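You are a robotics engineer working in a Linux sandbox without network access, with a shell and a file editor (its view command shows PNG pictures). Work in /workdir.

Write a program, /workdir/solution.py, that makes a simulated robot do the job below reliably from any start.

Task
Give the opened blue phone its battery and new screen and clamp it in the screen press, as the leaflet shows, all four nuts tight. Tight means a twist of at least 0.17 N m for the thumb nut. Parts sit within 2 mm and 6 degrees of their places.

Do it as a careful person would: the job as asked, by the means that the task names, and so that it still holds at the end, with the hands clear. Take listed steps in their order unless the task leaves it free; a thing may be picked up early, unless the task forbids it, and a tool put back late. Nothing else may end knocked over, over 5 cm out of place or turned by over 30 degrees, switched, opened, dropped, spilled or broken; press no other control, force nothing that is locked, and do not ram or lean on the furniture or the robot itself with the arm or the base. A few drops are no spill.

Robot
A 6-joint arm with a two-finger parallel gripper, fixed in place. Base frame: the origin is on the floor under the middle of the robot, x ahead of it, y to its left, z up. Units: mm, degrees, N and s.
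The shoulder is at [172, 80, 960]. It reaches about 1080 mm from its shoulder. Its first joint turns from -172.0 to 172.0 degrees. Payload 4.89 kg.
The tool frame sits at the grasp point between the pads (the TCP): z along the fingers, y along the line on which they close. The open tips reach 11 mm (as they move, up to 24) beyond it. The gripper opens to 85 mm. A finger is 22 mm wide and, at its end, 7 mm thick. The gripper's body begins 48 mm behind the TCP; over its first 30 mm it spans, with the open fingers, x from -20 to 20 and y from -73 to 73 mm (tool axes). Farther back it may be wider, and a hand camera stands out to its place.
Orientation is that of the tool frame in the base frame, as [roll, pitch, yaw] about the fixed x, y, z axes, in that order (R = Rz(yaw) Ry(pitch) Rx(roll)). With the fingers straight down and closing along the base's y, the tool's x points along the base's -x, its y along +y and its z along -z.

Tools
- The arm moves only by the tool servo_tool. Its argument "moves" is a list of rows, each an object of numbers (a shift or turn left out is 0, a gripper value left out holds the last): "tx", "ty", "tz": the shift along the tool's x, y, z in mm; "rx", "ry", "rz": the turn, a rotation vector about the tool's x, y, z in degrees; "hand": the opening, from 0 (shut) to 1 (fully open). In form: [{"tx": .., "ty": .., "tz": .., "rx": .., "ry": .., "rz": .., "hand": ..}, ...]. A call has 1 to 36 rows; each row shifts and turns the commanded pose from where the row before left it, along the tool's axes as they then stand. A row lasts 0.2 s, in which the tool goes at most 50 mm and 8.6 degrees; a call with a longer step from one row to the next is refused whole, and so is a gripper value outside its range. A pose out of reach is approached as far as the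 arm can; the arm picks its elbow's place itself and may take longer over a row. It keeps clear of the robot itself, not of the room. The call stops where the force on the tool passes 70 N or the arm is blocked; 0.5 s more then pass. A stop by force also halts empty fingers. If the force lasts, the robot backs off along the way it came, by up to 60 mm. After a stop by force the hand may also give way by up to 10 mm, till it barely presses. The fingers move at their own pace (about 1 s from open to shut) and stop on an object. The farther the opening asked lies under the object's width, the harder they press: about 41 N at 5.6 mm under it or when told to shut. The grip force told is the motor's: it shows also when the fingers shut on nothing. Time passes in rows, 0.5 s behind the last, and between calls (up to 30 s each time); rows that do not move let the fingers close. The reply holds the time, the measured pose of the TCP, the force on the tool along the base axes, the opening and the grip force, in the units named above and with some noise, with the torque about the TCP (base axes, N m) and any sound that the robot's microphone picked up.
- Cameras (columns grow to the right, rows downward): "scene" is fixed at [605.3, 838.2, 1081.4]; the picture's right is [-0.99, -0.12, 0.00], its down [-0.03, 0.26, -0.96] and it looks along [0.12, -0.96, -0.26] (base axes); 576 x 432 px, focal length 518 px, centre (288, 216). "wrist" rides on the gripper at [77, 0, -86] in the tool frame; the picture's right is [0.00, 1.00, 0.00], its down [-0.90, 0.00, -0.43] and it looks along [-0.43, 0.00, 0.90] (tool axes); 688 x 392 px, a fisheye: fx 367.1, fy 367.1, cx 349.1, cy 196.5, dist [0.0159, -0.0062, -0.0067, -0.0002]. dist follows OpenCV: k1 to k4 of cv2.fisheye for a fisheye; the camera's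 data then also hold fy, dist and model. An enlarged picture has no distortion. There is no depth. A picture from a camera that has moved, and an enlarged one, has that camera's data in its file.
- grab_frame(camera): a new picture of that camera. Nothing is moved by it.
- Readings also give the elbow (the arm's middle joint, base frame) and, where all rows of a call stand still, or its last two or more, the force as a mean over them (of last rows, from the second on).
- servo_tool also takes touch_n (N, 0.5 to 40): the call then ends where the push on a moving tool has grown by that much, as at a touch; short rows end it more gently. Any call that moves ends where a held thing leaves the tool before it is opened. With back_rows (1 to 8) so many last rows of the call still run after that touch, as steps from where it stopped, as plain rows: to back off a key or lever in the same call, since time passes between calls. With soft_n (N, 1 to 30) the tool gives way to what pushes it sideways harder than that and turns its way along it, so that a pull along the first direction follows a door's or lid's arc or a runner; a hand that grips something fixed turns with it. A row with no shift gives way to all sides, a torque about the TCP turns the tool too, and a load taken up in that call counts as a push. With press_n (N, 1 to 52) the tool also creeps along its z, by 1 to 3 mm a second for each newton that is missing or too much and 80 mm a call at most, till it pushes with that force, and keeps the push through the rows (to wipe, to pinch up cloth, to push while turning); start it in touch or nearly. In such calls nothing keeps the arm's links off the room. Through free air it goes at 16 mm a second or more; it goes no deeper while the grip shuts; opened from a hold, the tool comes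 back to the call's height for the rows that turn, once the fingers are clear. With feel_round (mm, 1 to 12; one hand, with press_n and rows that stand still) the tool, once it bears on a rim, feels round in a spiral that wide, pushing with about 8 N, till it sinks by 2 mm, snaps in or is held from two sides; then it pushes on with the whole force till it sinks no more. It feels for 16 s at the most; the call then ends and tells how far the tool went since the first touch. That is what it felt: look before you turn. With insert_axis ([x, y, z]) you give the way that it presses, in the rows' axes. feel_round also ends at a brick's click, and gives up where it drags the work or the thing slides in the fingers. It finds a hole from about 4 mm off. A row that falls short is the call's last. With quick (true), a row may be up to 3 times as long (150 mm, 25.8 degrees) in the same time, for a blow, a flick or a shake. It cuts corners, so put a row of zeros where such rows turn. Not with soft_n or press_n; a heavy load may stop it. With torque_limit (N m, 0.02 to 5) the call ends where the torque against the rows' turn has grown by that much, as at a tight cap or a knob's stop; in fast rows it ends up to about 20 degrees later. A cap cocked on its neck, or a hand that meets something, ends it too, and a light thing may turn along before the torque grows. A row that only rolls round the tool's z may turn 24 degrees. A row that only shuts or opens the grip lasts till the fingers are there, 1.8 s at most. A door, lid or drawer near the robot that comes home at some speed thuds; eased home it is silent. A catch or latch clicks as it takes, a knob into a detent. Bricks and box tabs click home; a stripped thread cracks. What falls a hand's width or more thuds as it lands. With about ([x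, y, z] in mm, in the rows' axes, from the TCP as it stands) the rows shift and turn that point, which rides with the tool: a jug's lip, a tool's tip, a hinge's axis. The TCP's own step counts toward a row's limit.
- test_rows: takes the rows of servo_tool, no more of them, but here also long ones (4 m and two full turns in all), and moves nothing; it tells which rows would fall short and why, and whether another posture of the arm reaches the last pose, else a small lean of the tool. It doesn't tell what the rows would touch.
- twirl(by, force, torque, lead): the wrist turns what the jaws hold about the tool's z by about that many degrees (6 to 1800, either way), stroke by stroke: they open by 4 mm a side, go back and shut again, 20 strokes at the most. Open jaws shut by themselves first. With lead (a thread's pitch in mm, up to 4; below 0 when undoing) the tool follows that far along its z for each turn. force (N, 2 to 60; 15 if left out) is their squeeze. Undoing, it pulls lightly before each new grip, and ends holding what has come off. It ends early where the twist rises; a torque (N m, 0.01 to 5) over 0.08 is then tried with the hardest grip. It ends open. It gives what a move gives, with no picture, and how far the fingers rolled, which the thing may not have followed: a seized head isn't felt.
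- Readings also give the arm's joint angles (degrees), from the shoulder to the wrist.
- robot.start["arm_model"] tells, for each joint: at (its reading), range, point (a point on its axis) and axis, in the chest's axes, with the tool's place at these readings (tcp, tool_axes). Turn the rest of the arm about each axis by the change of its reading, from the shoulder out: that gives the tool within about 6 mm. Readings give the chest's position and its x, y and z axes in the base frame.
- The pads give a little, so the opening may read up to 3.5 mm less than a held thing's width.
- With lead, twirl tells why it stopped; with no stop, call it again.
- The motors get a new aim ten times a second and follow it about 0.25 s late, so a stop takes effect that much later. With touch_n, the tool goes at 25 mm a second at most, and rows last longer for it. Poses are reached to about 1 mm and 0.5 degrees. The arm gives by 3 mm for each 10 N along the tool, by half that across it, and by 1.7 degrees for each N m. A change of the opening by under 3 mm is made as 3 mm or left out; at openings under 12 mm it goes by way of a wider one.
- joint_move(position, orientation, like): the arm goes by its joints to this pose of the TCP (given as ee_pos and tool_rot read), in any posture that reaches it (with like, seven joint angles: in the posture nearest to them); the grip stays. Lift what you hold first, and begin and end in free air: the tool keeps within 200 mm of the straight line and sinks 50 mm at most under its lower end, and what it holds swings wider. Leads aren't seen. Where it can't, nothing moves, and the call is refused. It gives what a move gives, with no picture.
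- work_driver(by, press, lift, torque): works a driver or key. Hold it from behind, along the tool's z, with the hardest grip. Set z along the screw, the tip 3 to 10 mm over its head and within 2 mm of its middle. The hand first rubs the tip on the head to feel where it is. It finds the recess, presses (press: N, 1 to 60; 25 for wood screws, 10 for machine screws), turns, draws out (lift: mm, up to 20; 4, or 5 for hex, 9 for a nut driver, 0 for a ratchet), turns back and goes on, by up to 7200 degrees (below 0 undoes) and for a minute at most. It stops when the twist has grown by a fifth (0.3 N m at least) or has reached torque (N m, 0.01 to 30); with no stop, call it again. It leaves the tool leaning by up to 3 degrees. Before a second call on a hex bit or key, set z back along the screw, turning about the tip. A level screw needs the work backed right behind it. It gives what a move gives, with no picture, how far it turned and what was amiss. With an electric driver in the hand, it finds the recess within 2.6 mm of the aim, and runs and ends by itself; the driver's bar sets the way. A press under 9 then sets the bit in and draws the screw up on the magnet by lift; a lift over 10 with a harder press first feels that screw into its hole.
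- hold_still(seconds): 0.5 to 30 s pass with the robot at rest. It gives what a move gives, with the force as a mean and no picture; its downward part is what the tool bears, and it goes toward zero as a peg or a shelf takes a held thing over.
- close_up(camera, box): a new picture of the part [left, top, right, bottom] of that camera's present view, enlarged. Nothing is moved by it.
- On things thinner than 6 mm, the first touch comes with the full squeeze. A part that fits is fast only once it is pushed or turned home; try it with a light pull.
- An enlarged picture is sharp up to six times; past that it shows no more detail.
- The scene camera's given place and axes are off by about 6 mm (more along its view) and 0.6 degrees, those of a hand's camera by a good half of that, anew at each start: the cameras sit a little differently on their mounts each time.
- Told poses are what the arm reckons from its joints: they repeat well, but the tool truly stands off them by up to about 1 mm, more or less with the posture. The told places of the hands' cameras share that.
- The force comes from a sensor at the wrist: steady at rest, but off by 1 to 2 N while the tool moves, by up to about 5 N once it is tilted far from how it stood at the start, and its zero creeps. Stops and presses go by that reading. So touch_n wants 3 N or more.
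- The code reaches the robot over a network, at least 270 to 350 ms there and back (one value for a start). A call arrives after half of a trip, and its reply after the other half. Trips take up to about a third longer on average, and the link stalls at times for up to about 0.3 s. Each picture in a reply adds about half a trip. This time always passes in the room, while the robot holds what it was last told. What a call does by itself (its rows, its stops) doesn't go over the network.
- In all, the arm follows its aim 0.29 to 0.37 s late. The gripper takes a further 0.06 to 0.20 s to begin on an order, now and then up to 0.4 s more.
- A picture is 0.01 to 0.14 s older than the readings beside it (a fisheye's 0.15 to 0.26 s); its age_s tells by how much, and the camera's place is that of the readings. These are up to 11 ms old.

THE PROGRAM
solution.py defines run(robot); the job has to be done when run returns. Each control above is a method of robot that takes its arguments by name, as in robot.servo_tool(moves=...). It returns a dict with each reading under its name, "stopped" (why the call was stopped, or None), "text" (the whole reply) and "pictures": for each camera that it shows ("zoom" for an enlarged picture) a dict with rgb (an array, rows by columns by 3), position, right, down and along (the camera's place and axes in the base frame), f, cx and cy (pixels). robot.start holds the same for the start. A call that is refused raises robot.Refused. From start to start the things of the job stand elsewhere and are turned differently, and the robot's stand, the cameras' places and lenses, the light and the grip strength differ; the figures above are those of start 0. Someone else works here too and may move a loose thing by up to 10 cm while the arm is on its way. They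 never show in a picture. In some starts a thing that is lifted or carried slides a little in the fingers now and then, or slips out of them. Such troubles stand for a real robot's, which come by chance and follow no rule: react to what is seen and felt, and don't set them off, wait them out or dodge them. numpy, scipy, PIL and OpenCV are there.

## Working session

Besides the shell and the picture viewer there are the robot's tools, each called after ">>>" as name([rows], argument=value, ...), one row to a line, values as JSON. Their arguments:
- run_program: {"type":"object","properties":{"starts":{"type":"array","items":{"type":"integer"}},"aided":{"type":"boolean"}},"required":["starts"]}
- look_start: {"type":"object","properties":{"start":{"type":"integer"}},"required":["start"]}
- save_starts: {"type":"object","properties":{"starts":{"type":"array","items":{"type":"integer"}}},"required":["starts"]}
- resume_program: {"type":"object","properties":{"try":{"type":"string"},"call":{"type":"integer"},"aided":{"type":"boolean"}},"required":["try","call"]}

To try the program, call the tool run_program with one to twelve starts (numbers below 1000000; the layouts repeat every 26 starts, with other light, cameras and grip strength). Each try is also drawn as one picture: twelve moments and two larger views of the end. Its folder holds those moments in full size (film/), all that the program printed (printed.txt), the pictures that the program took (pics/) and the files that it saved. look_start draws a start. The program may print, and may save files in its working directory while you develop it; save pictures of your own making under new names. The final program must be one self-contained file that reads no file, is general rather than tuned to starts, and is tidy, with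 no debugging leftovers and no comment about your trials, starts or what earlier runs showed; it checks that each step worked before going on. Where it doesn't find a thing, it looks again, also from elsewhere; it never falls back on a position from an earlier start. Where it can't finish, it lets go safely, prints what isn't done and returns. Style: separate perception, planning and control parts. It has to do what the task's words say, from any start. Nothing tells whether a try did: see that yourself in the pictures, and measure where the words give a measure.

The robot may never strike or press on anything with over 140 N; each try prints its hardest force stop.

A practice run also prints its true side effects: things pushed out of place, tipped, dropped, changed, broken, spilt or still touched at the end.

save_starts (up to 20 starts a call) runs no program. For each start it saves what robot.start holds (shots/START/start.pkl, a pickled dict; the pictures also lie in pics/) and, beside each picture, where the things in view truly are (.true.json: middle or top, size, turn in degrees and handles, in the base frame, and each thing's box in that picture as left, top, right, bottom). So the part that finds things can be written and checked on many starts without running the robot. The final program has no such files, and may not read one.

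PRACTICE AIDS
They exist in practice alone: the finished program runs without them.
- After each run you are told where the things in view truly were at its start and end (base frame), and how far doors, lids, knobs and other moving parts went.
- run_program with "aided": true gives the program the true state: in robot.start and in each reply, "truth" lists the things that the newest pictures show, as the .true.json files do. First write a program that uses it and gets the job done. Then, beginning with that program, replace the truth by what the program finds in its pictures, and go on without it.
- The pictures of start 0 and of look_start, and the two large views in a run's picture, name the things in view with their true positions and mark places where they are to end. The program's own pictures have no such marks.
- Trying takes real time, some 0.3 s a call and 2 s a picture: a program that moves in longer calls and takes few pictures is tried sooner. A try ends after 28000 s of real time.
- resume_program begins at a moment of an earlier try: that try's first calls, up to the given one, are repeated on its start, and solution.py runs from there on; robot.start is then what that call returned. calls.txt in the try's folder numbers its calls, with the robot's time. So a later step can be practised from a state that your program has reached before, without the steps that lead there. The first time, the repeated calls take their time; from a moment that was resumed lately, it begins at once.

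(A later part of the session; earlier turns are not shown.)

```bash
cd /workdir && ls && wc -l src/*.py dev/*.py && cat build.sh && cat src/0*.py src/1_geometry.py
```

```text
__pycache__
build.sh
dev
pics
runs
shots
solution.py
src
src_v24
start0
   162 src/1_geometry.py
   232 src/2_catalogue.py
   203 src/3_perception.py
    89 src/4a_search.py
   157 src/4b_stereo.py
   326 src/5a_planning.py
   114 src/5b_rescue.py
   138 src/6_control.py
   527 src/7_job.py
    29 dev/aided.py
   157 dev/arm.py
    59 dev/base.py
     3 dev/const0.py
    45 dev/debug.py
    16 dev/dettest.py
     8 dev/digest.py
    51 dev/drops.py
     3 dev/ed.py
    48 dev/geo.py
    38 dev/lab.py
    24 dev/layouts.py
    27 dev/loctest.py
    40 dev/meas.py
    23 dev/plantest.py
    36 dev/restest.py
    21 dev/resume.py
    11 dev/show.py
    26 dev/stocktest.py
    12 dev/tile.py
   134 dev/vis.py
    32 dev/x_nut.py
    19 dev/x_nut2.py
    17 dev/x_tight.py
  2827 total
#!/bin/bash
# usage: build.sh [extra dev files...]   (none: the clean program)
cd /workdir
if [ $# = 0 ]; then cat src/[0-9]*.py | grep -vE '^\s+log\(' > solution.py; else cat src/[0-9]*.py > solution.py; fi
for f in "$@"; do cat dev/$f.py >> solution.py; done
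python -m py_compile solution.py && wc -l solution.py
"""Give the opened phone its battery and screen and clamp it in the screen press.

Sections: geometry, catalogue (the shapes of the parts and of the hand), perception,
planning, control, and the job itself.  Units are mm, degrees and N.
"""
import itertools
import math
from collections import Counter
from contextlib import suppress
from dataclasses import dataclass, replace
from functools import cached_property

import cv2
import numpy as np
from scipy.ndimage import maximum_filter
from scipy.spatial.transform import Rotation

# ======================================================================================
# Geometry
# ======================================================================================

UP = np.array([0.0, 0.0, 1.0])
FINGERS_DOWN = np.diag([-1.0, 1.0, -1.0])


def turn(rotvec):
    return Rotation.from_rotvec(np.radians(rotvec)).as_matrix()


def turn_of(matrix):
    return np.degrees(Rotation.from_matrix(matrix).as_rotvec())


def wrap(angle, period=360.0):
    return (angle + period / 2) % period - period / 2


def heading(angle):
    return np.array([math.cos(math.radians(angle)), math.sin(math.radians(angle)), 0.0])


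def length(vector):
    return float(np.linalg.norm(vector))


class Pose:
    """A rigid motion: `a @ b` chains two, and calling one maps points."""

    def __init__(self, p=(0, 0, 0), R=None):
        self.p = np.array(p, float)
        self.R = np.eye(3) if R is None else np.array(R, float)

    @staticmethod
    def flat(x, y, z, yaw=0.0):
        return Pose((x, y, z), turn([0, 0, yaw]))

    def __matmul__(self, other):
        return Pose(self.p + self.R @ other.p, self.R @ other.R)

    def __call__(self, points):
        return np.asarray(points, float) @ self.R.T + self.p

    def inv(self):
        return Pose(-self.R.T @ self.p, self.R.T)

    def moved(self, shift):
        return Pose(self.p + shift, self.R)

    def raised(self, rise):
        return self.moved(UP * rise)

    def nudged(self, step):
        """The pose after a shift step[:3] and a turn step[3:] in its own axes."""
        return self @ Pose(step[:3], turn(step[3:6]))

    @property
    def yaw(self):
        return math.degrees(math.atan2(self.R[1, 0], self.R[0, 0]))

    @property
    def tilt(self):
        return math.degrees(math.acos(np.clip(self.R[2, 2], -1, 1)))

    @property
    def level(self):
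        return self.tilt < 0.1


def hand_pose(p, spin, lean=(0, 0, 0)):
    """Fingers down, spun about the vertical, then leaned about the tool's own axes."""
    return Pose(p, turn([0, 0, spin]) @ FINGERS_DOWN @ turn(lean))


def lean_for(down):
    """The hand's lean at which this direction of the tool frame points straight down."""
    axis = np.cross(down, UP)
    return axis * math.degrees(math.atan2(length(axis), down[2])) / max(length(axis), 1e-12)


def spin_and_lean(pose):
    """The inverse of hand_pose."""
    lean = lean_for(pose.R.T @ -UP)
    return Pose(R=pose.R @ turn(-lean) @ FINGERS_DOWN).yaw, lean


class Boxes:
    """A set of oriented boxes that stands for solid things."""

    def __init__(self, centres, axes, halves):
        self.centres, self.axes, self.halves = centres, axes, halves

    @staticmethod
    def of(*spans):
        """Each span is (x from, x to, y from, y to, z from, z to)."""
        s = np.array(spans, float).reshape(-1, 3, 2)
        return Boxes(s.mean(2), np.tile(np.eye(3), (len(s), 1, 1)), np.ptp(s, axis=2) / 2)

    def __add__(self, other):
        return Boxes(np.r_[self.centres, other.centres], np.r_[self.axes, other.axes],
                     np.r_[self.halves, other.halves])

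    def at(self, pose):
        return Boxes(pose(self.centres), pose.R @ self.axes, self.halves)

    def grown(self, margin):
        return Boxes(self.centres, self.axes, self.halves + margin)

    def corners(self):
        signs = np.array(list(itertools.product((-1, 1), repeat=3)))
        offsets = np.einsum("nij,nkj->nki", self.axes, self.halves[:, None] * signs)
        return (self.centres[:, None] + offsets).reshape(-1, 3)

    @property
    def bottom(self):
        return self.corners()[:, 2].min()

    def gap(self, other, enough=20.0):
        """The least clearance between the two sets (separating axes); negative if they overlap."""
        apart = other.centres[None] - self.centres[:, None]
        radii = [np.linalg.norm(boxes.halves, axis=1) for boxes in (self, other)]
        i, j = np.nonzero(np.linalg.norm(apart, axis=2) < radii[0][:, None] + radii[1] + enough)
        if not len(i):
            return enough
        a, b = self.axes[i].transpose(0, 2, 1), other.axes[j].transpose(0, 2, 1)
        axes = np.concatenate([a, b, np.cross(a[:, :, None], b[:, None]).reshape(-1, 9, 3)], 1)
        size = np.linalg.norm(axes, axis=2)
        gaps = (np.abs(axes @ apart[i, j][..., None]) - np.abs(axes @ self.axes[i]) @ self.halves[i][..., None]
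                - np.abs(axes @ other.axes[j]) @ other.halves[j][..., None])[..., 0]
        return min(enough, float(np.where(size > 1e-3, gaps / (size + 1e-12), -np.inf).max(1).min()))

    def hide(self, points, eye):
        """Which of the points have a box between them and the eye."""
        rays = eye - points
        start = np.einsum("pnj,nji->pni", points[:, None] - self.centres, self.axes)
        slope = np.einsum("pj,nji->pni", rays, self.axes) + 1e-12
        near, far = (-self.halves - start) / slope, (self.halves - start) / slope
        enter = np.maximum(np.minimum(near, far).max(2), 1.0 / np.linalg.norm(rays, axis=1)[:, None])
        return (enter < np.minimum(np.maximum(near, far).min(2), 1.0)).any(1)


NOTHING = Boxes.of()
cat: 'src/0*.py': No such file or directory
```

```bash
cd /workdir && cat src/2_catalogue.py src/3_perception.py
```

```text
# ======================================================================================
# Catalogue.  A part's frame lies in its top face; y runs along it, away from the port end.
# ======================================================================================

# An edge is a row of samples: x, y, z, direction (3), half length, role.
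CREST, MARK = 0, 1


def line(a, b, z, role=MARK):
    a, b = np.array([*a, z], float), np.array([*b, z], float)
    return segment(a, b, role)


def segment(a, b, role=MARK):
    a, b = np.array(a, float), np.array(b, float)
    n = max(2, int(length(b - a) / 2))
    points = a + (b - a) * (np.arange(n)[:, None] + 0.5) / n
    return np.c_[points, np.tile([*(b - a) / length(b - a), length(b - a) / n / 2, role], (n, 1))]


def rect(x0, x1, y0, y1, z, corner=1.0):
    """The four sides, anticlockwise, without their rounded corners."""
    k = corner
    return np.vstack([line((x0 + k, y0), (x1 - k, y0), z), line((x1, y0 + k), (x1, y1 - k), z),
                      line((x1 - k, y1), (x0 + k, y1), z), line((x0, y1 - k), (x0, y0 + k), z)])


def ring(radius, z, centre=(0, 0), n=16):
    t = np.arange(n) * 2 * np.pi / n
    return np.c_[centre[0] + radius * np.cos(t), centre[1] + radius * np.sin(t), np.full(n, z),
                 -np.sin(t), np.cos(t), np.tile([0, radius / 12, MARK], (n, 1))]


def rounded(half_x, half_y, z, radius):
    """The outline of a slab, anticlockwise."""
    sides = rect(-half_x, half_x, -half_y, half_y, z, radius + 0.5)
    arcs = ring(radius, z, n=16)[np.arange(16) % 4 > 0]
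    arcs[:, :2] += np.sign(arcs[:, :2]) * [half_x - radius, half_y - radius]
    return np.vstack([sides, arcs]) if radius > 2 else sides


def walled(outline, depth):
    """The crest and the foot of the wall under an anticlockwise outline."""
    crest, foot = outline.copy(), outline.copy()
    crest[:, 7] = CREST
    foot[:, 2] = -depth
    return np.vstack([crest, foot])


def uprights(corners, top, depth):
    return np.vstack([segment((*corner, top - 1), (*corner, 1 - depth)) for corner in corners])


def area(x0, x1, y0, y1, nx=3, ny=4):
    return np.array([(x, y, 0.0) for x in np.linspace(x0, x1, nx) for y in np.linspace(y0, y1, ny)])


# A colour is a range each of log(red / green), log(blue / green) and log brightness against the mat's.
RED = (0.5, 2), (-0.4, 0.1), (-2, 1)
GREEN = (-0.7, -0.22), (-0.6, -0.2), (-2, 1)
BLUE = (-0.7, -0.2), (0.2, 0.6), (-2, 1)
YELLOW = (0.02, 0.4), (-1.4, -0.45), (-2, 1)
ORANGE = (0.15, 0.6), (-1, -0.2), (-2, 1)
DARK = (-0.08, 0.08), (-0.08, 0.08), (-2, -0.45)
GREY = (-0.08, 0.08), (-0.07, 0.1), (-2, 2)
LIGHT = (-0.08, 0.08), (-0.05, 0.1), (-0.3, 2)
MAT_TINT = 0.04, -0.15


@dataclass(eq=False)
class Kind:
    name: str
    solid: Boxes
    edges: np.ndarray
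    patches: list            # pairs of a colour and points that have it
    height: float
    width: float = 0.0       # between the fingers
    bite: float = 0.0        # how far the fingertips go below the top face
    period: float = 360.0    # it looks the same after this turn; 0 for a round thing
    clarity: float = 0.9     # the share of its edges that a good picture shows
    perch: float = 0.0       # how high above the mat it is laid out
    soft: bool = False       # it gives in the fingers
    details: tuple = ()      # further edges, which tell how it lies after a fall

    @property
    def thin(self):
        return self.height < 5

    @property
    def reversible(self):
        """Whether it is the same either way up."""
        return self.period == 180

    @cached_property
    def centre(self):
        """The middle between the crest and the foot of its walls."""
        return UP * self.edges[:, 2].min() / 2

    @cached_property
    def halves(self):
        return np.array([self.width / 2, self.edges[:, 1].max(), self.height / 2])

    @cached_property
    def all_round(self):
        return replace(self, edges=np.vstack([self.edges, *self.details]))

    def turned(self, pose, rotvec):
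        """The pose after a turn about the part's middle, in its own axes."""
        return pose @ Pose(self.centre, turn(rotvec)) @ Pose(-self.centre)

    def squeezed(self, opening):
        """Its shape between fingers at this opening."""
        scale = np.r_[min(1.0, (opening - 0.4) / self.width), np.ones(7)]
        return replace(self, edges=self.edges * scale) if self.soft else self


def slab(name, half_x, half_y, height, bevel, corner, patches, marks=(), **rest):
    outline = walled(rounded(half_x, half_y, -bevel, corner), height - bevel)
    return Kind(name, Boxes.of((-half_x, half_x, -half_y, half_y, -height, 0)),
                np.vstack([outline, *marks]), patches, height, 2 * half_x, **rest)


STUDS = [(45, 32), (-45, -32), (-45, 32), (45, -32)]
PINS = [(x, y) for x in (-18, 18) for y in (-69.6, 69.6)]
STUD_TOP, PIN_TOP = 53.0, 12.0

BASE = slab("press base", 62, 92, 14, 0.5, 6,
            [(DARK, area(-55, 55, -80, 80, 2, 6)), (YELLOW, area(-30, 30, -85, -85, 6, 1))],
            [rect(-35.1, 35.1, -90, -80, 0), *(ring(2.1, STUD_TOP, c) for c in STUDS),
             *(ring(2.0, PIN_TOP, c) for c in PINS)])
BASE.solid += Boxes.of(*((x - 2.6, x + 2.6, y - 2.6, y + 2.6, 0, top - 0.5)
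                         for posts, top in ((STUDS, STUD_TOP), (PINS, PIN_TOP)) for x, y in posts))

STOP = Kind("end stop",
            Boxes.of((-8, 5.5, -35, 35, -30, 0), (-8, 8, -35, 35, -30, -2.6),
                     (8, 17.1, -35, -30, -30, 0), (8, 17.1, 30, 35, -30, 0)),
            np.vstack([walled(np.vstack([line((-8, 34), (-8, -34), 0), line((-7, -35), (16, -35), 0),
                                         line((16, 35), (-7, 35), 0), line((8, -28), (8, 28), -2.6),
                                         line((17.1, -34.5), (17.1, -31.5), 0),
                                         line((17.1, 31.5), (17.1, 34.5), 0)]), 30),
                       ring(3.6, 0, (0, 18)), ring(3.6, 0, (0, -18))]),
            [(RED, area(-3, 3, -30, 30, 2, 4))], height=30, width=16, bite=16,
            details=(line((5.5, -34), (5.5, 34), 0), ring(3.6, -30, (0, 18)), ring(3.6, -30, (0, -18)),
                     uprights(itertools.product((-8, 17.1), (-35, 35)), 0, 30),
                     uprights([(17.1, -30), (17.1, 30)], -2.6, 30),
                     *(line((9, side * y), (16.5, side * y), z)
                       for side in (-1, 1) for y, z in ((32.5, 0), (30, -2.6), (30, -30)))))
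THICK_PAD = slab("thick pad", 29, 61, 8, 0.5, 5, [(DARK, area(-22, 22, -54, 54))], bite=6, period=180, soft=True)
TOP_PAD = slab("top pad", 29, 61, 8, 0.5, 5, [(GREEN, area(-22, 22, -54, 54))], bite=6, period=180, soft=True)
PLATE = slab("press plate", 29, 61, 8, 0.7, 6, [(LIGHT, area(-22, 22, -54, 54))], bite=6, period=180)
PHONE = slab("opened phone", 29, 61, 8, 0.3, 4, [(BLUE, area(-10, 10, -34, 14)), (GREEN, area(7, 18, 33, 38, 2, 2))],
             [rect(-24, 24, 27, 55, -1.45), rect(-20.3, 0, 29.7, 45.3, -1.45),
              rect(-22, 22, -56.7, -47.6, -1.45), ring(4.3, -1.45, (15, 48))], bite=6, clarity=0.82)
PHONE.solid = Boxes.of((-29, 29, -61, 61, -8, -1.5))
BATTERY = slab("flat battery", 18, 33, 4, 0.2, 1.5,
               [(LIGHT, area(-12, 12, -27, 16)), (ORANGE, area(-11, 11, 27.5, 27.5, 4, 1))],
               [rect(-17, 17, 23, 32, 0)], bite=2.8, perch=12, clarity=0.85)
SCREEN = slab("new screen", 27, 59, 2.5, 0.2, 3,
              [(LIGHT, area(-18, 18, -52, 52, 2, 2)), (GREY, area(-16, 16, -34, 36))],
              [rect(-23.6, 23.6, -42.8, 45, 0), rect(-6.1, 6.1, 50.6, 52.4, 0, 0.5)[[0, 1, 2, 3, 4]]],
              bite=2.0, perch=12)
BAR = slab("clamp bar", 8, 56, 10, 0.5, 1.5, [(YELLOW, area(-2, 2, -34, 34, 2, 5))],
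           [ring(3.8, 0, (0, 45)), ring(3.8, 0, (0, -45))], bite=8, period=180,
           details=(ring(3.8, -10, (0, 45)), ring(3.8, -10, (0, -45)),
                    uprights(itertools.product((-8, 8), (-56, 56)), 0, 10)))
NUT = Kind("thumb nut",
           sum((Boxes.of((-11.1, 11.1, -4.6, 4.6, -10.3, 0)).at(Pose.flat(0, 0, 0, a)) for a in (0, 45, 90, 135)),
               Boxes.of((-4.6, 4.6, -4.6, 4.6, -14, -9))),
           np.vstack([walled(ring(12, -0.3, n=36), 10.3), ring(4, 0)]), [(YELLOW, ring(8, 0, n=8)[:, :3])],
           height=14, width=24, bite=10, period=0, clarity=0.87, details=(ring(6.5, -14, n=24), ring(4, -14)))

# The board on whose pedestals the screen and the battery are laid out; its frame is on the mat under the screen.
BOARD = Boxes.of((-116, 40, -73, 73, 0, 4.6), (-17, 17, -45, 45, 0, 12), (-97, -75, -23, 23, 0, 12))


@dataclass
class Step:
    """One entry of the leaflet: a part and its seat in the frame of the base, or of the phone."""
    kind: Kind
    seat: Pose
    lead_in: float          # how far above the seat it first meets what guides it
    ledge: float = None     # for a seat in the phone: the height of the face on which the fingertips would land


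LEAFLET = [
    Step(STOP, Pose.flat(0, -69.6, 30, 90), PIN_TOP),
    Step(STOP, Pose.flat(0, 69.6, 30, -90), PIN_TOP),
    Step(THICK_PAD, Pose.flat(0, 0, 8), 30),
    Step(PHONE, Pose.flat(0, 0, 16), 22),
    Step(BATTERY, Pose.flat(0, -10, -2), 4.5, ledge=-1.5),
    Step(SCREEN, Pose.flat(0, 0, 1), 15.5, ledge=0.0),
    Step(TOP_PAD, Pose.flat(0, 0, 25), 13),
    Step(PLATE, Pose.flat(0, 0, 33), 5),
    Step(BAR, Pose.flat(0, 32, 43, 90), 20),
    Step(BAR, Pose.flat(0, -32, 43, 90), 20),
    *(Step(NUT, Pose.flat(x, y, 57), 10) for x, y in STUDS),
]
THREAD_PITCH = 1.0
THREAD_START = 6.2      # how far above its seat a nut meets the thread
FREE_RUN = 5.85         # how far it runs down before the nuts begin to clamp
TIGHT = 0.17            # N m
TWIST_MARGIN = 0.06     # N m; covers the sensor's error, and what a nut loses as the others are drawn down

FULL_OPENING = 85.0
CAMERA_BODY = Boxes.of((60, 101, -15, 15, -122, -84))


def tip_reach(opening):
    """How far the fingertips stand beyond the TCP."""
    return float(np.interp(opening, (0, 16.3, 24.3, 36.5, 46.4, 58.5, 70.3, 85),
                           (23.7, 24.2, 23.7, 23.0, 21.4, 19.1, 16.2, 11.0)))


def hand_solid(opening):
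    """The gripper without its camera, in the tool frame."""
    tip, y = tip_reach(opening), opening / 2
    finger = [(-11, 11, y, y + 7.5, tip - 38, tip), (-8, 8, y + 7.5, y + 12, tip - 38, tip - 6.5),
              (-8, 8, y + 12, y + 14.5, tip - 38, tip - 10),
              (-19, 19, y - 1, y + 34, tip - 55, tip - 37), (-19, 19, y / 2, max(y + 34, 48), tip - 70, tip - 55),
              (-19, 19, y / 2, max(y + 31, 64), -92, tip - 70)]
    mirrored = [(x0, x1, -y1, -y0, z0, z1) for x0, x1, y0, y1, z0, z1 in finger]
    return Boxes.of(*finger, *mirrored, (-16, 16, -22, 22, -106, -50), (-56, 40, -42, 42, -200, -88))


def finger_edges(opening):
    """The edges of the pads' inner faces, in the tool frame."""
    tip = tip_reach(opening)
    return np.vstack([segment((x0, y, tip - z0), (x1, y, tip - z1))
                      for y in (-opening / 2, opening / 2)
                      for x0, z0, x1, z1 in ((-7, 0, 7, 0), (11, 5, 11, 24), (-11, 5, -11, 24))])


# ======================================================================================
# Perception
# ======================================================================================

DIRECTIONS = 12
VIEW_ERROR = 0.25       # mm; how far views from different sides disagree
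LYING = np.array([3, 3, 1.5, 0, 0, 3.0])   # how free a part is that lies flat: shifts, then turns


def tint_of(log):
    return log @ np.float32([[1, 0, 1 / 3], [-1, -1, 1 / 3], [0, 1, 1 / 3]])


class View:
    """A picture of the wrist camera, with the hand's pose and opening when it was taken."""

    def __init__(self, picture, tool, opening, mount):
        self.rgb = np.ascontiguousarray(picture["rgb"])
        self.log = cv2.GaussianBlur(np.log(self.rgb.astype(np.float32) + 20), (0, 0), 0.8)
        self.f, self.dist = picture["f"], picture.get("dist")
        self.centre = np.array([picture["cx"], picture["cy"]])
        self.tool, self.opening, self.mount = tool, opening, mount

    @property
    def camera(self):
        return self.tool @ self.mount

    def pixels(self, points):
        """Where points in the camera's own frame appear."""
        radius = np.hypot(points[..., 0], points[..., 1]) + 1e-9
        if self.dist is None:
            scale = 1 / np.maximum(points[..., 2], 1e-3)
        else:
            angle = np.arctan2(radius, points[..., 2])
            scale = angle * np.polyval([*self.dist[::-1], 1], angle * angle) / radius
        return self.centre + self.f * points[..., :2] * scale[..., None] - 0.5

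    def project(self, points):
        return self.pixels(self.camera.inv()(points))

    def contains(self, uv):
        return ((uv > 2) & (uv < np.array(self.rgb.shape[1::-1]) - 3)).all(-1)

    def sample(self, uv, blur=0.0):
        uv = uv.astype(np.float32)
        log = cv2.GaussianBlur(self.log, (0, 0), blur) if blur > 1 else self.log
        return cv2.remap(log, uv[..., 0], uv[..., 1], cv2.INTER_LINEAR, borderMode=cv2.BORDER_REPLICATE)

    @cached_property
    def cast(self):
        """What the light and the camera add to every tint, judged by the mat."""
        tints = tint_of(self.log[::4, ::4]).reshape(-1, 3)
        level = np.percentile(tints[:, 2], 85)
        on_mat = (np.abs(tints - [*MAT_TINT, level]) < [0.14, 0.13, 0.3]).all(1)
        return np.r_[np.median(tints[on_mat, :2], 0) - MAT_TINT if on_mat.mean() > 0.05 else (0, 0), level]

    def likeness(self, log, colour):
        """How well samples of this picture have the colour (0 to 1)."""
        tints = tint_of(log) - self.cast.astype(np.float32)
        low, high = np.array(colour, np.float32).T
        return np.exp(-(((tints - np.clip(tints, low, high)) / np.float32([0.07, 0.07, 0.15])) ** 2).sum(-1))

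    def shows(self, points, others):
        """Which points are in the picture and hidden neither by the hand nor by the others."""
        screens = (hand_solid(self.opening).at(self.tool) + others).grown([0.7, 0.7, 0])
        return self.contains(self.project(points)) & ~screens.hide(points, self.camera.p)


def visible_edges(view, kind, pose, others):
    edges = kind.edges
    eye = pose.inv()(view.camera.p)
    rays = eye - edges[:, :3]
    wall_shown = (np.cross(edges[:, 3:6], UP) * rays).sum(1) / rays[:, 2]
    sliver = (edges[:, 7] == CREST) & (wall_shown > 0) & (wall_shown < 0.12)
    behind = kind.solid.grown([-0.15, -0.15, -0.8]).hide(edges[:, :3], eye)
    return edges[~sliver & ~behind & view.shows(pose(edges[:, :3]), others)]


def in_picture(view, edges, pose):
    """The pixels, half-length vectors and normals of edges whose frame has this pose in the camera's."""
    uv = view.pixels(pose(edges[:, :3]))
    along = view.pixels(pose(edges[:, :3] + edges[:, 3:6] * edges[:, 6:7])) - uv
    return uv, along, along[:, ::-1] * [-1, 1] / np.linalg.norm(along, axis=1)[:, None]


def edge_maps(log):
    """For each direction of the normal, how clearly an edge runs through each pixel (0 to 1)."""
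    gx, gy = (cv2.Sobel(log, cv2.CV_32F, *order, scale=0.25) for order in ((1, 0), (0, 1)))
    xx, xy, yy = (gx * gx).sum(2), (gx * gy).sum(2), (gy * gy).sum(2)
    angles = np.arange(DIRECTIONS) * np.pi / DIRECTIONS
    across = np.sqrt(np.abs([math.cos(a) ** 2 * xx + math.sin(2 * a) * xy + math.sin(a) ** 2 * yy for a in angles]))
    strength = np.maximum(across - 1.2 * np.roll(across, DIRECTIONS // 2, 0), 0)
    return strength / (strength + 0.1)


def direction_of(normals):
    return np.rint(np.arctan2(normals[..., 1], normals[..., 0]) * DIRECTIONS / np.pi).astype(int) % DIRECTIONS


def sweep(view, edges, pose, spans, steps=8):
    """The pose on a grid within the spans (shifts, then turns) whose edges suit the picture best."""
    local = view.camera.inv() @ pose
    uv, _, normals = in_picture(view, edges, local)
    free = np.nonzero(spans)[0]
    flow = np.array([(view.pixels(local.nudged(np.eye(6)[k] * 0.1)(edges[:, :3])) - uv) * 10 for k in free])
    grid = np.array(list(itertools.product(np.linspace(-1, 1, 2 * steps + 1), repeat=len(free))))
    stride = max(np.linalg.norm(f, axis=1).mean() * spans[k] for f, k in zip(flow, free)) / steps
    scale = min(1.0, 1.2 / stride)
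    maps = edge_maps(cv2.resize(view.log, None, fx=scale, fy=scale, interpolation=cv2.INTER_AREA))
    moved = uv + np.tensordot(grid * spans[free], flow, 1)
    at = np.clip(((moved + 0.5) * scale).astype(int), 0, np.array(maps.shape[:0:-1]) - 1)
    scores = maps[direction_of(normals), at[..., 1], at[..., 0]].mean(1) - 0.01 * (grid ** 2).sum(1)
    step = np.zeros(6)
    step[free] = grid[scores.argmax()] * spans[free]
    return pose.nudged(step)


def match_edges(view, edges, pose, reach_mm):
    """For each sample the best picture edge within reach: its pixel, normal, clearness and px per mm."""
    uv, along, normals = in_picture(view, edges, pose)
    per_mm = view.f / np.linalg.norm(pose(edges[:, :3]), axis=1)
    reach = np.maximum(reach_mm * per_mm, 2.0)
    offsets = np.arange(-int(reach.max()) - 3, int(reach.max()) + 4)
    across = uv[:, None] + offsets[:, None] * normals[:, None]
    profile = np.mean([view.sample(across + k * along[:, None]) for k in (-1, -0.5, 0, 0.5, 1)], 0)
    slope = np.linalg.norm(profile[:, 2:] - profile[:, :-2], axis=2)
    before, here, after, offsets = slope[:, :-2], slope[:, 1:-1], slope[:, 2:], offsets[2:-2]
    merit = (here >= before) * (here > after) * here / (here + 0.15) * np.exp(-1.4 * (offsets / reach[:, None]) ** 2)
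    best = np.arange(len(uv)), merit.argmax(1)
    bend = np.minimum((before - 2 * here + after)[best], -1e-6)
    offset = offsets[best[1]] + np.clip(0.5 * (before - after)[best] / bend, -0.5, 0.5)
    clearness = (merit[best] > 0) * here[best] ** 2 / (here[best] ** 2 + 0.06 ** 2)
    return uv + offset[:, None] * normals, normals, clearness, per_mm


def register(sightings, place, sigma, reaches):
    """Fit numbers x, with prior spread sigma, so that the model edges fall on the pictures' edges.

    A sighting is a view with edges; place(x) gives each one's pose in its camera's frame.
    Returns x and the share of the edges that were found in place.
    """
    free, x = np.nonzero(sigma)[0], np.zeros(len(sigma))
    for reach in reaches:
        matches = [match_edges(view, edges, pose, reach) for (view, edges), pose in zip(sightings, place(x))]
        clearness, per_mm = (np.concatenate([m[k] for m in matches]) for k in (2, 3))

        def misses(values):
            return np.concatenate([((view.pixels(pose(edges[:, :3])) - m[0]) * m[1]).sum(1)
                                   for (view, edges), pose, m in zip(sightings, place(values), matches)])

        first = miss = misses(x)
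        jacobian = np.stack([(misses(x + np.eye(len(x))[k] * 0.01) - first) * 100 for k in free], 1)
        for _ in range(8):
            outlying = (miss / np.maximum(0.5 * reach * per_mm, 1.0)) ** 2
            weight = clearness / (1 + outlying) ** 2 / (1 + (0.6 * per_mm) ** 2)
            step = -np.linalg.solve(jacobian.T @ (jacobian * weight[:, None]) + np.diag(sigma[free] ** -2.0),
                                    jacobian.T @ (weight * first) + x[free] / sigma[free] ** 2)
            miss = first + jacobian @ step
        x[free] += step
    return x, float((clearness * np.exp(-0.5 * (miss / np.maximum(0.35 * per_mm, 0.8)) ** 2)).mean())


def fit(view, kind, pose, others, sigma=LYING, spans=None):
    """The pose near the given one at which a part suits the picture, and how well it does (0 to 1)."""
    sigma = np.array(sigma, float) * [1, 1, 1, 1, 1, kind.period > 0]
    edges = visible_edges(view, kind, pose, others)
    if spans is not None and len(edges) >= 12:
        pose = sweep(view, edges, pose, np.array(spans, float) * (sigma > 0))
        edges = visible_edges(view, kind, pose, others)
    if len(edges) < 12:
        return pose, 0.0
    local = view.camera.inv() @ pose
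    x, quality = register([(view, edges)], lambda x: [local.nudged(x)], sigma, (1.5, 1.0, 0.6, 0.6))
    return pose.nudged(x), quality


def rough_mount(views, base):
    """A first idea of the camera's mount and the base's pose: the shifts that reconcile views from several sides."""
    places = []
    for view in views:
        pose = base
        for span in (16, 4):
            pose, _ = fit(view, BASE, pose, NOTHING, (5, 5, 5, 0, 0, 2), (span, span, span, 0, 0, 0))
        places.append(pose.p - base.p)
    system = np.vstack([np.c_[np.eye(3), -view.tool.R] for view in views] + [np.c_[np.zeros((3, 3)), np.eye(3) / 6]])
    x = np.linalg.lstsq(system, np.r_[np.ravel(places), 0, 0, 0], rcond=None)[0]
    return base.moved(x[:3]), views[0].mount.moved(x[3:])


def calibrate(base_views, finger_view, base, mount, height_sigma):
    """Fit the camera's mount and the pose of the base together."""
    for view in base_views:
        view.mount = mount
    seen = [(view, visible_edges(view, BASE, base, NOTHING)) for view in base_views]

    def place(x):
        to_camera = mount.nudged(x[6:]).inv()
        return [to_camera @ view.tool.inv() @ base.nudged(x) for view in base_views] + [to_camera]

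    x, quality = register(seen + [(finger_view, finger_edges(finger_view.opening))], place,
                          np.array([5, 5, height_sigma, 0, 0, 3, 4, 4, 6, 0.5, 0.5, 0.5]), (2, 2, 1.5, 1, 0.6, 0.6))
    return base.nudged(x), mount.nudged(x[6:]), quality
```

```bash
cd /workdir && cat src/4a_search.py src/4b_stereo.py
```

```text
class Overhead:
    """A view redrawn as from straight above, for things whose top faces lie at one height."""

    CELL, STRIDE, BORDER = 2.0, 2, 60     # mm to a pixel; pixels between trial places; pixels of margin

    def __init__(self, view, z, others):
        self.view, self.z = view, z
        distance = view.camera.p[2] - z
        half = 4 * int(1.4 * distance / self.CELL / 4) + self.BORDER
        steps = np.arange(-half, half) * self.CELL
        self.points = np.dstack([*np.meshgrid(steps + view.camera.p[0], steps + view.camera.p[1]),
                                 np.full((2 * half, 2 * half), z)])
        uv = view.project(self.points)
        self.log = view.sample(uv, blur=0.4 * view.f * self.CELL / distance)
        coarse = view.contains(uv[2::4, 2::4])
        coarse[coarse] = view.shows(self.points[2::4, 2::4][coarse], others)
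        self.unseen = maximum_filter(~coarse.repeat(4, 0).repeat(4, 1), 7)
        self.edges = self.in_bytes(np.array([cv2.dilate(m, np.ones((3, 3))) for m in edge_maps(self.log)]), 0.3)

    def in_bytes(self, maps, where_unseen):
        return (np.where(self.unseen, np.float32(where_unseen), maps) * 255).astype(np.uint8)

    def window(self, grid, dx=0, dy=0):
        size, margin = len(grid), self.BORDER
        return grid[margin + dy:size - margin + dy:self.STRIDE, margin + dx:size - margin + dx:self.STRIDE]

    def mean_under(self, maps, points):
        """For each trial place, the mean of the maps, each read at one of the points about that place."""
        total = np.zeros(self.window(self.unseen).shape, np.uint16)
        for grid, (dx, dy) in zip(maps, np.rint(points[:, :2] / self.CELL).astype(int)):
            total += self.window(grid, dx, dy)
        return total / np.float32(255 * len(points))

    def candidates(self, kind, count):
        """The level poses at which the kind's outline and colours suit the picture best."""
        edges = kind.edges[np.abs(kind.edges[:, 2]) < 2.8]
        edges = edges[::1 + len(edges) // 80]
        colours = [self.in_bytes(self.view.likeness(self.log, colour), 0.5) for colour, _ in kind.patches]
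        yaws, scores = np.arange(0, kind.period or 1, 5), []
        for yaw in yaws:
            R = turn([0, 0, yaw])
            normals = direction_of(np.cross(edges[:, 3:6] @ R.T, UP))
            tint = np.min([self.mean_under(itertools.repeat(grid), points @ R.T)
                           for grid, (_, points) in zip(colours, kind.patches)], 0)
            scores.append(self.mean_under((self.edges[k] for k in normals), edges[:, :3] @ R.T) * (0.2 + 0.8 * tint))
        best, yaw = np.max(scores, 0), yaws[np.argmax(scores, 0)]
        rows, columns = np.nonzero((best == maximum_filter(best, 7)) & (best > 0.3))
        peaks = sorted(zip(rows, columns), key=lambda at: -best[at])[:count]
        return [Pose.flat(*self.window(self.points)[at], yaw[at]) for at in peaks]


def resemblance(view, kind, pose, quality, others):
    """How sure it is that a fit shows this kind: by its edges, its colours, and how much of it is in sight."""
    in_sight = view.shows(pose(kind.edges[kind.edges[:, 7] == CREST, :3]), others).mean()
    tints = []
    for colour, points in kind.patches:
        likeness = view.likeness(view.sample(view.project(pose(points))[None])[0], colour)
        tints.append(np.where(view.shows(pose(points), others), likeness, 0.5).mean())
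    return quality / kind.clarity * (0.3 + 0.7 * min(tints)) * (0.3 + 0.7 * in_sight)


def sightings_of(view, kind, z, count, others, sigma=(3, 3, 0, 0, 0, 3)):
    """Pairs of a resemblance and a pose for things of this kind whose top faces lie at about this height."""
    for guess in Overhead(view, z, others).candidates(kind, count):
        pose, quality = fit(view, kind, guess, others, sigma, (4, 4, 0, 0, 0, 5))
        yield resemblance(view, kind, pose, quality, others), pose


def share_a_place(kind, pose, other_kind, other_pose):
    """Whether two parts at these poses would be in each other's way."""
    pairs = (kind, pose), (other_kind, other_pose)
    if not all(p.level for _, p in pairs):
        return kind is other_kind and length(pose(kind.centre) - other_pose(kind.centre)) < min(kind.halves[:2]) + 5
    columns = [k.solid.grown([0, 0, 50]).at(p) for k, p in pairs]
    heights_overlap = min(p.p[2] for _, p in pairs) - max(p.p[2] - k.height - k.perch for k, p in pairs) > 2.4
    return heights_overlap and columns[0].gap(columns[1], 1.0) < -4


def sort_out(sightings, wanted, fitted):
    """The best of the sightings (resemblance, kind, pose) that can all be true, as many as are wanted."""
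    chosen = []
    for score, kind, pose in sorted(sightings, key=lambda sighting: -sighting[0]):
        if (sum(k is kind for _, k, _ in chosen) < wanted[kind]
                and not any(share_a_place(kind, pose, k, p) for _, k, p in chosen)
                and not any(thing.kind is kind and length(thing.pose.p - pose.p) < 12 for thing in fitted)):
            chosen.append((score, kind, pose))
    return chosen


class Stereo:
    """Enlarged views of one spot from several sides, in which a part is found however it lies.

    Many poses are tried at once, each given by the place of the part's middle and its axes.
    """

    SPAN = 220      # mm; how far about the spot the ground is mapped

    def __init__(self, views, kind, spot, floor, others):
        self.views, self.kind, self.spot, self.floor, self.others = views, kind.all_round, spot, floor, others
        self.random = np.random.default_rng(0)
        self.edges = self.random.permutation(self.kind.edges)[:80]
        self.points = np.vstack([points for _, points in kind.patches])
        self.patch = np.concatenate([[k] * len(points) for k, (_, points) in enumerate(kind.patches)])
        solid = kind.solid.grown([-0.15, -0.15, -0.8])
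        self.in_sight = np.array([~solid.hide(self.edges[:, :3], 99.0 * np.array(way) + 0.1)
                                  for way in itertools.product(range(-4, 5), repeat=3)]).reshape(9, 9, 9, -1)
        self.ground = np.full((2 * self.SPAN, 2 * self.SPAN), floor, np.float32)
        for corners in sorted(others.corners().reshape(-1, 8, 3), key=lambda corners: corners[:, 2].max()):
            outline = cv2.convexHull(np.int32(corners[:, :2] - spot[:2] + self.SPAN + 0.5))
            cv2.fillConvexPoly(self.ground, outline, np.sort(corners[:, 2])[4])
        self.ground = cv2.erode(self.ground, np.ones((3, 3)))
        self.cell = 1.5 + length(kind.halves) / 45
        self.levels = [[self.maps(view, self.cell * share) for view in views] for share in (1, 0.55, 0.3)]

    def maps(self, view, cell):
        """The view at this many mm to a pixel: its scale, its edges by direction, and the part's colours."""
        scale = min(1.0, length(view.camera.p - self.spot) / view.f / cell)
        log = cv2.resize(view.log, None, fx=scale, fy=scale, interpolation=cv2.INTER_AREA)
        unseen = np.pad(np.zeros(np.array(log.shape[:2]) - 2, np.uint8), 1, constant_values=1)
        for corners in hand_solid(view.opening).at(view.tool).corners().reshape(-1, 8, 3):
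            if (view.camera.inv()(corners)[:, 2] > 10).all():
                cv2.fillConvexPoly(unseen, cv2.convexHull(np.int32(view.project(corners) * scale)), 1)
        edges = [cv2.GaussianBlur(cv2.dilate(m, np.ones((2, 2))), (0, 0), 0.7) for m in edge_maps(log)]
        colours = [view.likeness(log, colour) for colour, _ in self.kind.patches]
        return scale, np.where(unseen, np.float32(0.3), edges), np.where(unseen, np.float32(0.5), colours)

    @staticmethod
    def placed(points, middles, turns):
        """The x, y and z of the points for each pose."""
        rotated = np.float32(turns.transpose(1, 0, 2).reshape(-1, 3)) @ np.float32(points.T)
        return rotated.reshape(3, len(turns), -1) + np.float32(middles).T[..., None]

    @staticmethod
    def read(view, scale, maps, layers, points):
        """The maps' values, each in its layer, at points (x, y, z) in the camera's frame."""
        column, row = (np.clip((points[k] / points[2] * view.f + float(view.centre[k])) * scale, 0,
                               maps.shape[2 - k] - 1).astype(np.int32) for k in (0, 1))
        return maps[layers, row, column]

    def looks(self, level, middles, turns):
        """How well each pose suits the edges in the views, and the colours."""
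        edges = tints = 0
        for view, (scale, edge_map, colour_map) in zip(self.views, self.levels[level]):
            local = view.camera.inv()(middles), view.camera.R.T @ turns
            way = np.einsum("ni,nij->nj", view.camera.p - middles, turns)
            shown = self.in_sight[tuple(np.rint(4 + 4 * way / np.abs(way).max(1)[:, None]).astype(int).T)]
            at = self.placed(self.edges[:, :3] - self.kind.centre, *local)
            along = self.placed(self.edges[:, 3:6], 0 * middles, local[1])
            dx, dy = (along[k] * at[2] - at[k] * along[2] for k in (0, 1))
            layers = np.int32(np.arctan2(dx, -dy) * (DIRECTIONS / math.pi) + DIRECTIONS + 0.5) % DIRECTIONS
            edges += (self.read(view, scale, edge_map, layers, at) * shown).sum(1) / (shown.sum(1) + 1)
            tints += self.read(view, scale, colour_map, self.patch * (way[:, 2:] > 0), self.placed(self.points, *local))
        tint = np.min([tints[:, self.patch == k].mean(1) for k in range(len(self.kind.patches))], 0)
        return edges / len(self.views), tint / len(self.views)

    def heights(self, points, middles, turns):
        """How high the points are, at each pose, over the mat or what is known to lie on it."""
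        x, y, z = self.placed(points, middles - [*self.spot[:2] - self.SPAN, 0], turns)
        return z - self.ground[tuple(np.clip(np.int32([y, x]), 0, 2 * self.SPAN - 1))]

    def scores(self, level, middles, turns):
        edges, tint = self.looks(level, middles, turns)
        heights = self.heights(0.9 * (self.edges[:32, :3] - self.kind.centre), middles, turns)
        return edges * (0.05 + tint ** 2) * np.clip(1.5 + heights / 3, 0, 1).mean(1) ** 2

    def scatter(self, radius, count):
        """Random poses about the spot, most of them where all views show one of the part's colours."""
        random, (x, y, z) = self.random, self.kind.halves
        middles = [*self.spot[:2], self.floor] + random.uniform([-1, -1, 0], 1, (4 * count, 3)) * [radius, radius, 95]
        odds = np.prod([0.02 + self.read(view, scale, colours.max(0)[None], 0, view.camera.inv()(middles).T)
                        for view, (scale, _, colours) in zip(self.views, self.levels[0])], 0, float)
        faces, areas = np.r_[np.eye(3), -np.eye(3)], np.tile([y * z, x * z, x * y], 2) ** 0.7
        up = random.normal(random.choice(faces, count, p=areas / areas.sum()), random.uniform(0, 0.6, (count, 1)))
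        across = np.cross(up, random.normal(size=(count, 3)))
        turns = np.stack([across, np.cross(up, across), up], 1)
        return random.choice(middles, count, p=odds / odds.sum()), turns / np.linalg.norm(turns, axis=2)[..., None]

    def climb(self, level, middles, turns, stride, rounds):
        """Let each pose take the random steps that improve its score."""
        levers = np.sqrt((self.kind.halves ** 2).sum() - self.kind.halves ** 2)
        scores = self.scores(level, middles, turns)
        for _ in range(rounds):
            size = len(scores), 6
            steps = self.random.normal(0, stride * self.random.uniform(0.3, 1.5, (size[0], 1)), size)
            steps *= self.random.random(size) < 0.5
            trial = (middles + np.einsum("nij,nj->ni", turns, steps[:, :3]),
                     turns @ Rotation.from_rotvec(1.3 * steps[:, 3:] / levers).as_matrix())
            new = self.scores(level, *trial)
            better = new > scores
            middles[better], turns[better], scores[better] = trial[0][better], trial[1][better], new[better]
        return scores

    def candidates(self, radius):
        """A few unlike poses that suit the views well, by a search from coarse to fine."""
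        middles, turns = self.scatter(radius, 2000 * (15 + int(radius)))
        scores = np.concatenate([self.scores(0, middles[k:k + 2000], turns[k:k + 2000])
                                 for k in range(0, len(middles), 2000)])
        for level, count, stride, rounds in ((0, 5000, 1.6, 25), (0, 1500, 1.2, 50), (1, 600, 0.6, 70), (2, 200, 0.3, 80)):
            best = np.argsort(-scores)[:count]
            middles, turns = middles[best], turns[best]
            scores = self.climb(level, middles, turns, stride * self.cell, rounds)
        chosen = []
        for k in np.argsort(-scores):
            if all(length(middles[k] - middles[j]) > 5 or abs(turns[k, :, 2] @ turns[j, :, 2]) < 0.95 for j in chosen):
                chosen.append(k)
        return [Pose(middles[k], turns[k]) @ Pose(-self.kind.centre) for k in chosen[:4]]

    def refine(self, pose):
        """The best fit near the given pose, and how sure it is by its edges, its colours and its resting on something."""
        kind = self.kind
        for reaches in ((2, 1.5, 1), (1, 0.6, 0.6)):
            seen = [(view, visible_edges(view, kind, pose, self.others)) for view in self.views]
            seen = [(view, edges) for view, edges in seen if len(edges) >= 12]
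            if len(seen) < 2:
                return 0.0, pose
            places = [view.camera.inv() @ pose for view, _ in seen]
            x, quality = register(seen, lambda x: [place.nudged(x).moved([*x[6 + 2 * k:8 + 2 * k], 0])
                                                   for k, place in enumerate(places)],
                                  np.r_[3, 3, 3, 6, 6, 6 * (kind.period > 0), [VIEW_ERROR] * 2 * len(seen)], reaches)
            pose = pose.nudged(x)
        at = pose(kind.centre)[None], pose.R[None]
        heights = self.heights(kind.edges[:, :3] - kind.centre, *at)
        doubt = (0.3 * np.clip(-heights - 1.5, 0, 2).mean() + 0.04 * np.clip(heights.min() - 1.5, 0, 2)
                 + 0.02 * (pose.R[2, 2] < 0))
        return quality / kind.clarity * (0.3 + 0.7 * self.looks(1, *at)[1][0]) - doubt, pose

    def sightings(self, radius, guess=None):
        """Pairs of a resemblance and a pose, the surest first; each is also tried the other ways round and up."""
        found = [self.refine(self.kind.turned(pose, way))
                 for pose in self.candidates(radius) + ([guess] if guess else []) for way in 180 * np.eye(4, 3)]
        expected = [0.03 * (guess is not None and pose.R[:, 2] @ guess.R[:, 2] > 0.9) for _, pose in found]
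        return sorted(((score + bonus, tidied(self.kind, pose, self.floor))
                       for (score, pose), bonus in zip(found, expected)), key=lambda sighting: -sighting[0])


def tidied(kind, pose, floor):
    """The pose with the top up where that is all the same, and level, or on the mat, where it is so within the errors."""
    if kind.reversible and pose.R[2, 2] < 0:
        pose = kind.turned(pose, (0, 180, 0))
    if pose.R[2, 2] > 0 and np.abs(pose.R[2, :2]) @ kind.halves[:2] < 1.5:
        pose = Pose.flat(*pose(kind.centre), pose.yaw) @ Pose(-kind.centre)
        if pose.p[2] < floor + kind.height + 1.5:
            pose.p[2] = floor + kind.height
    return pose
```

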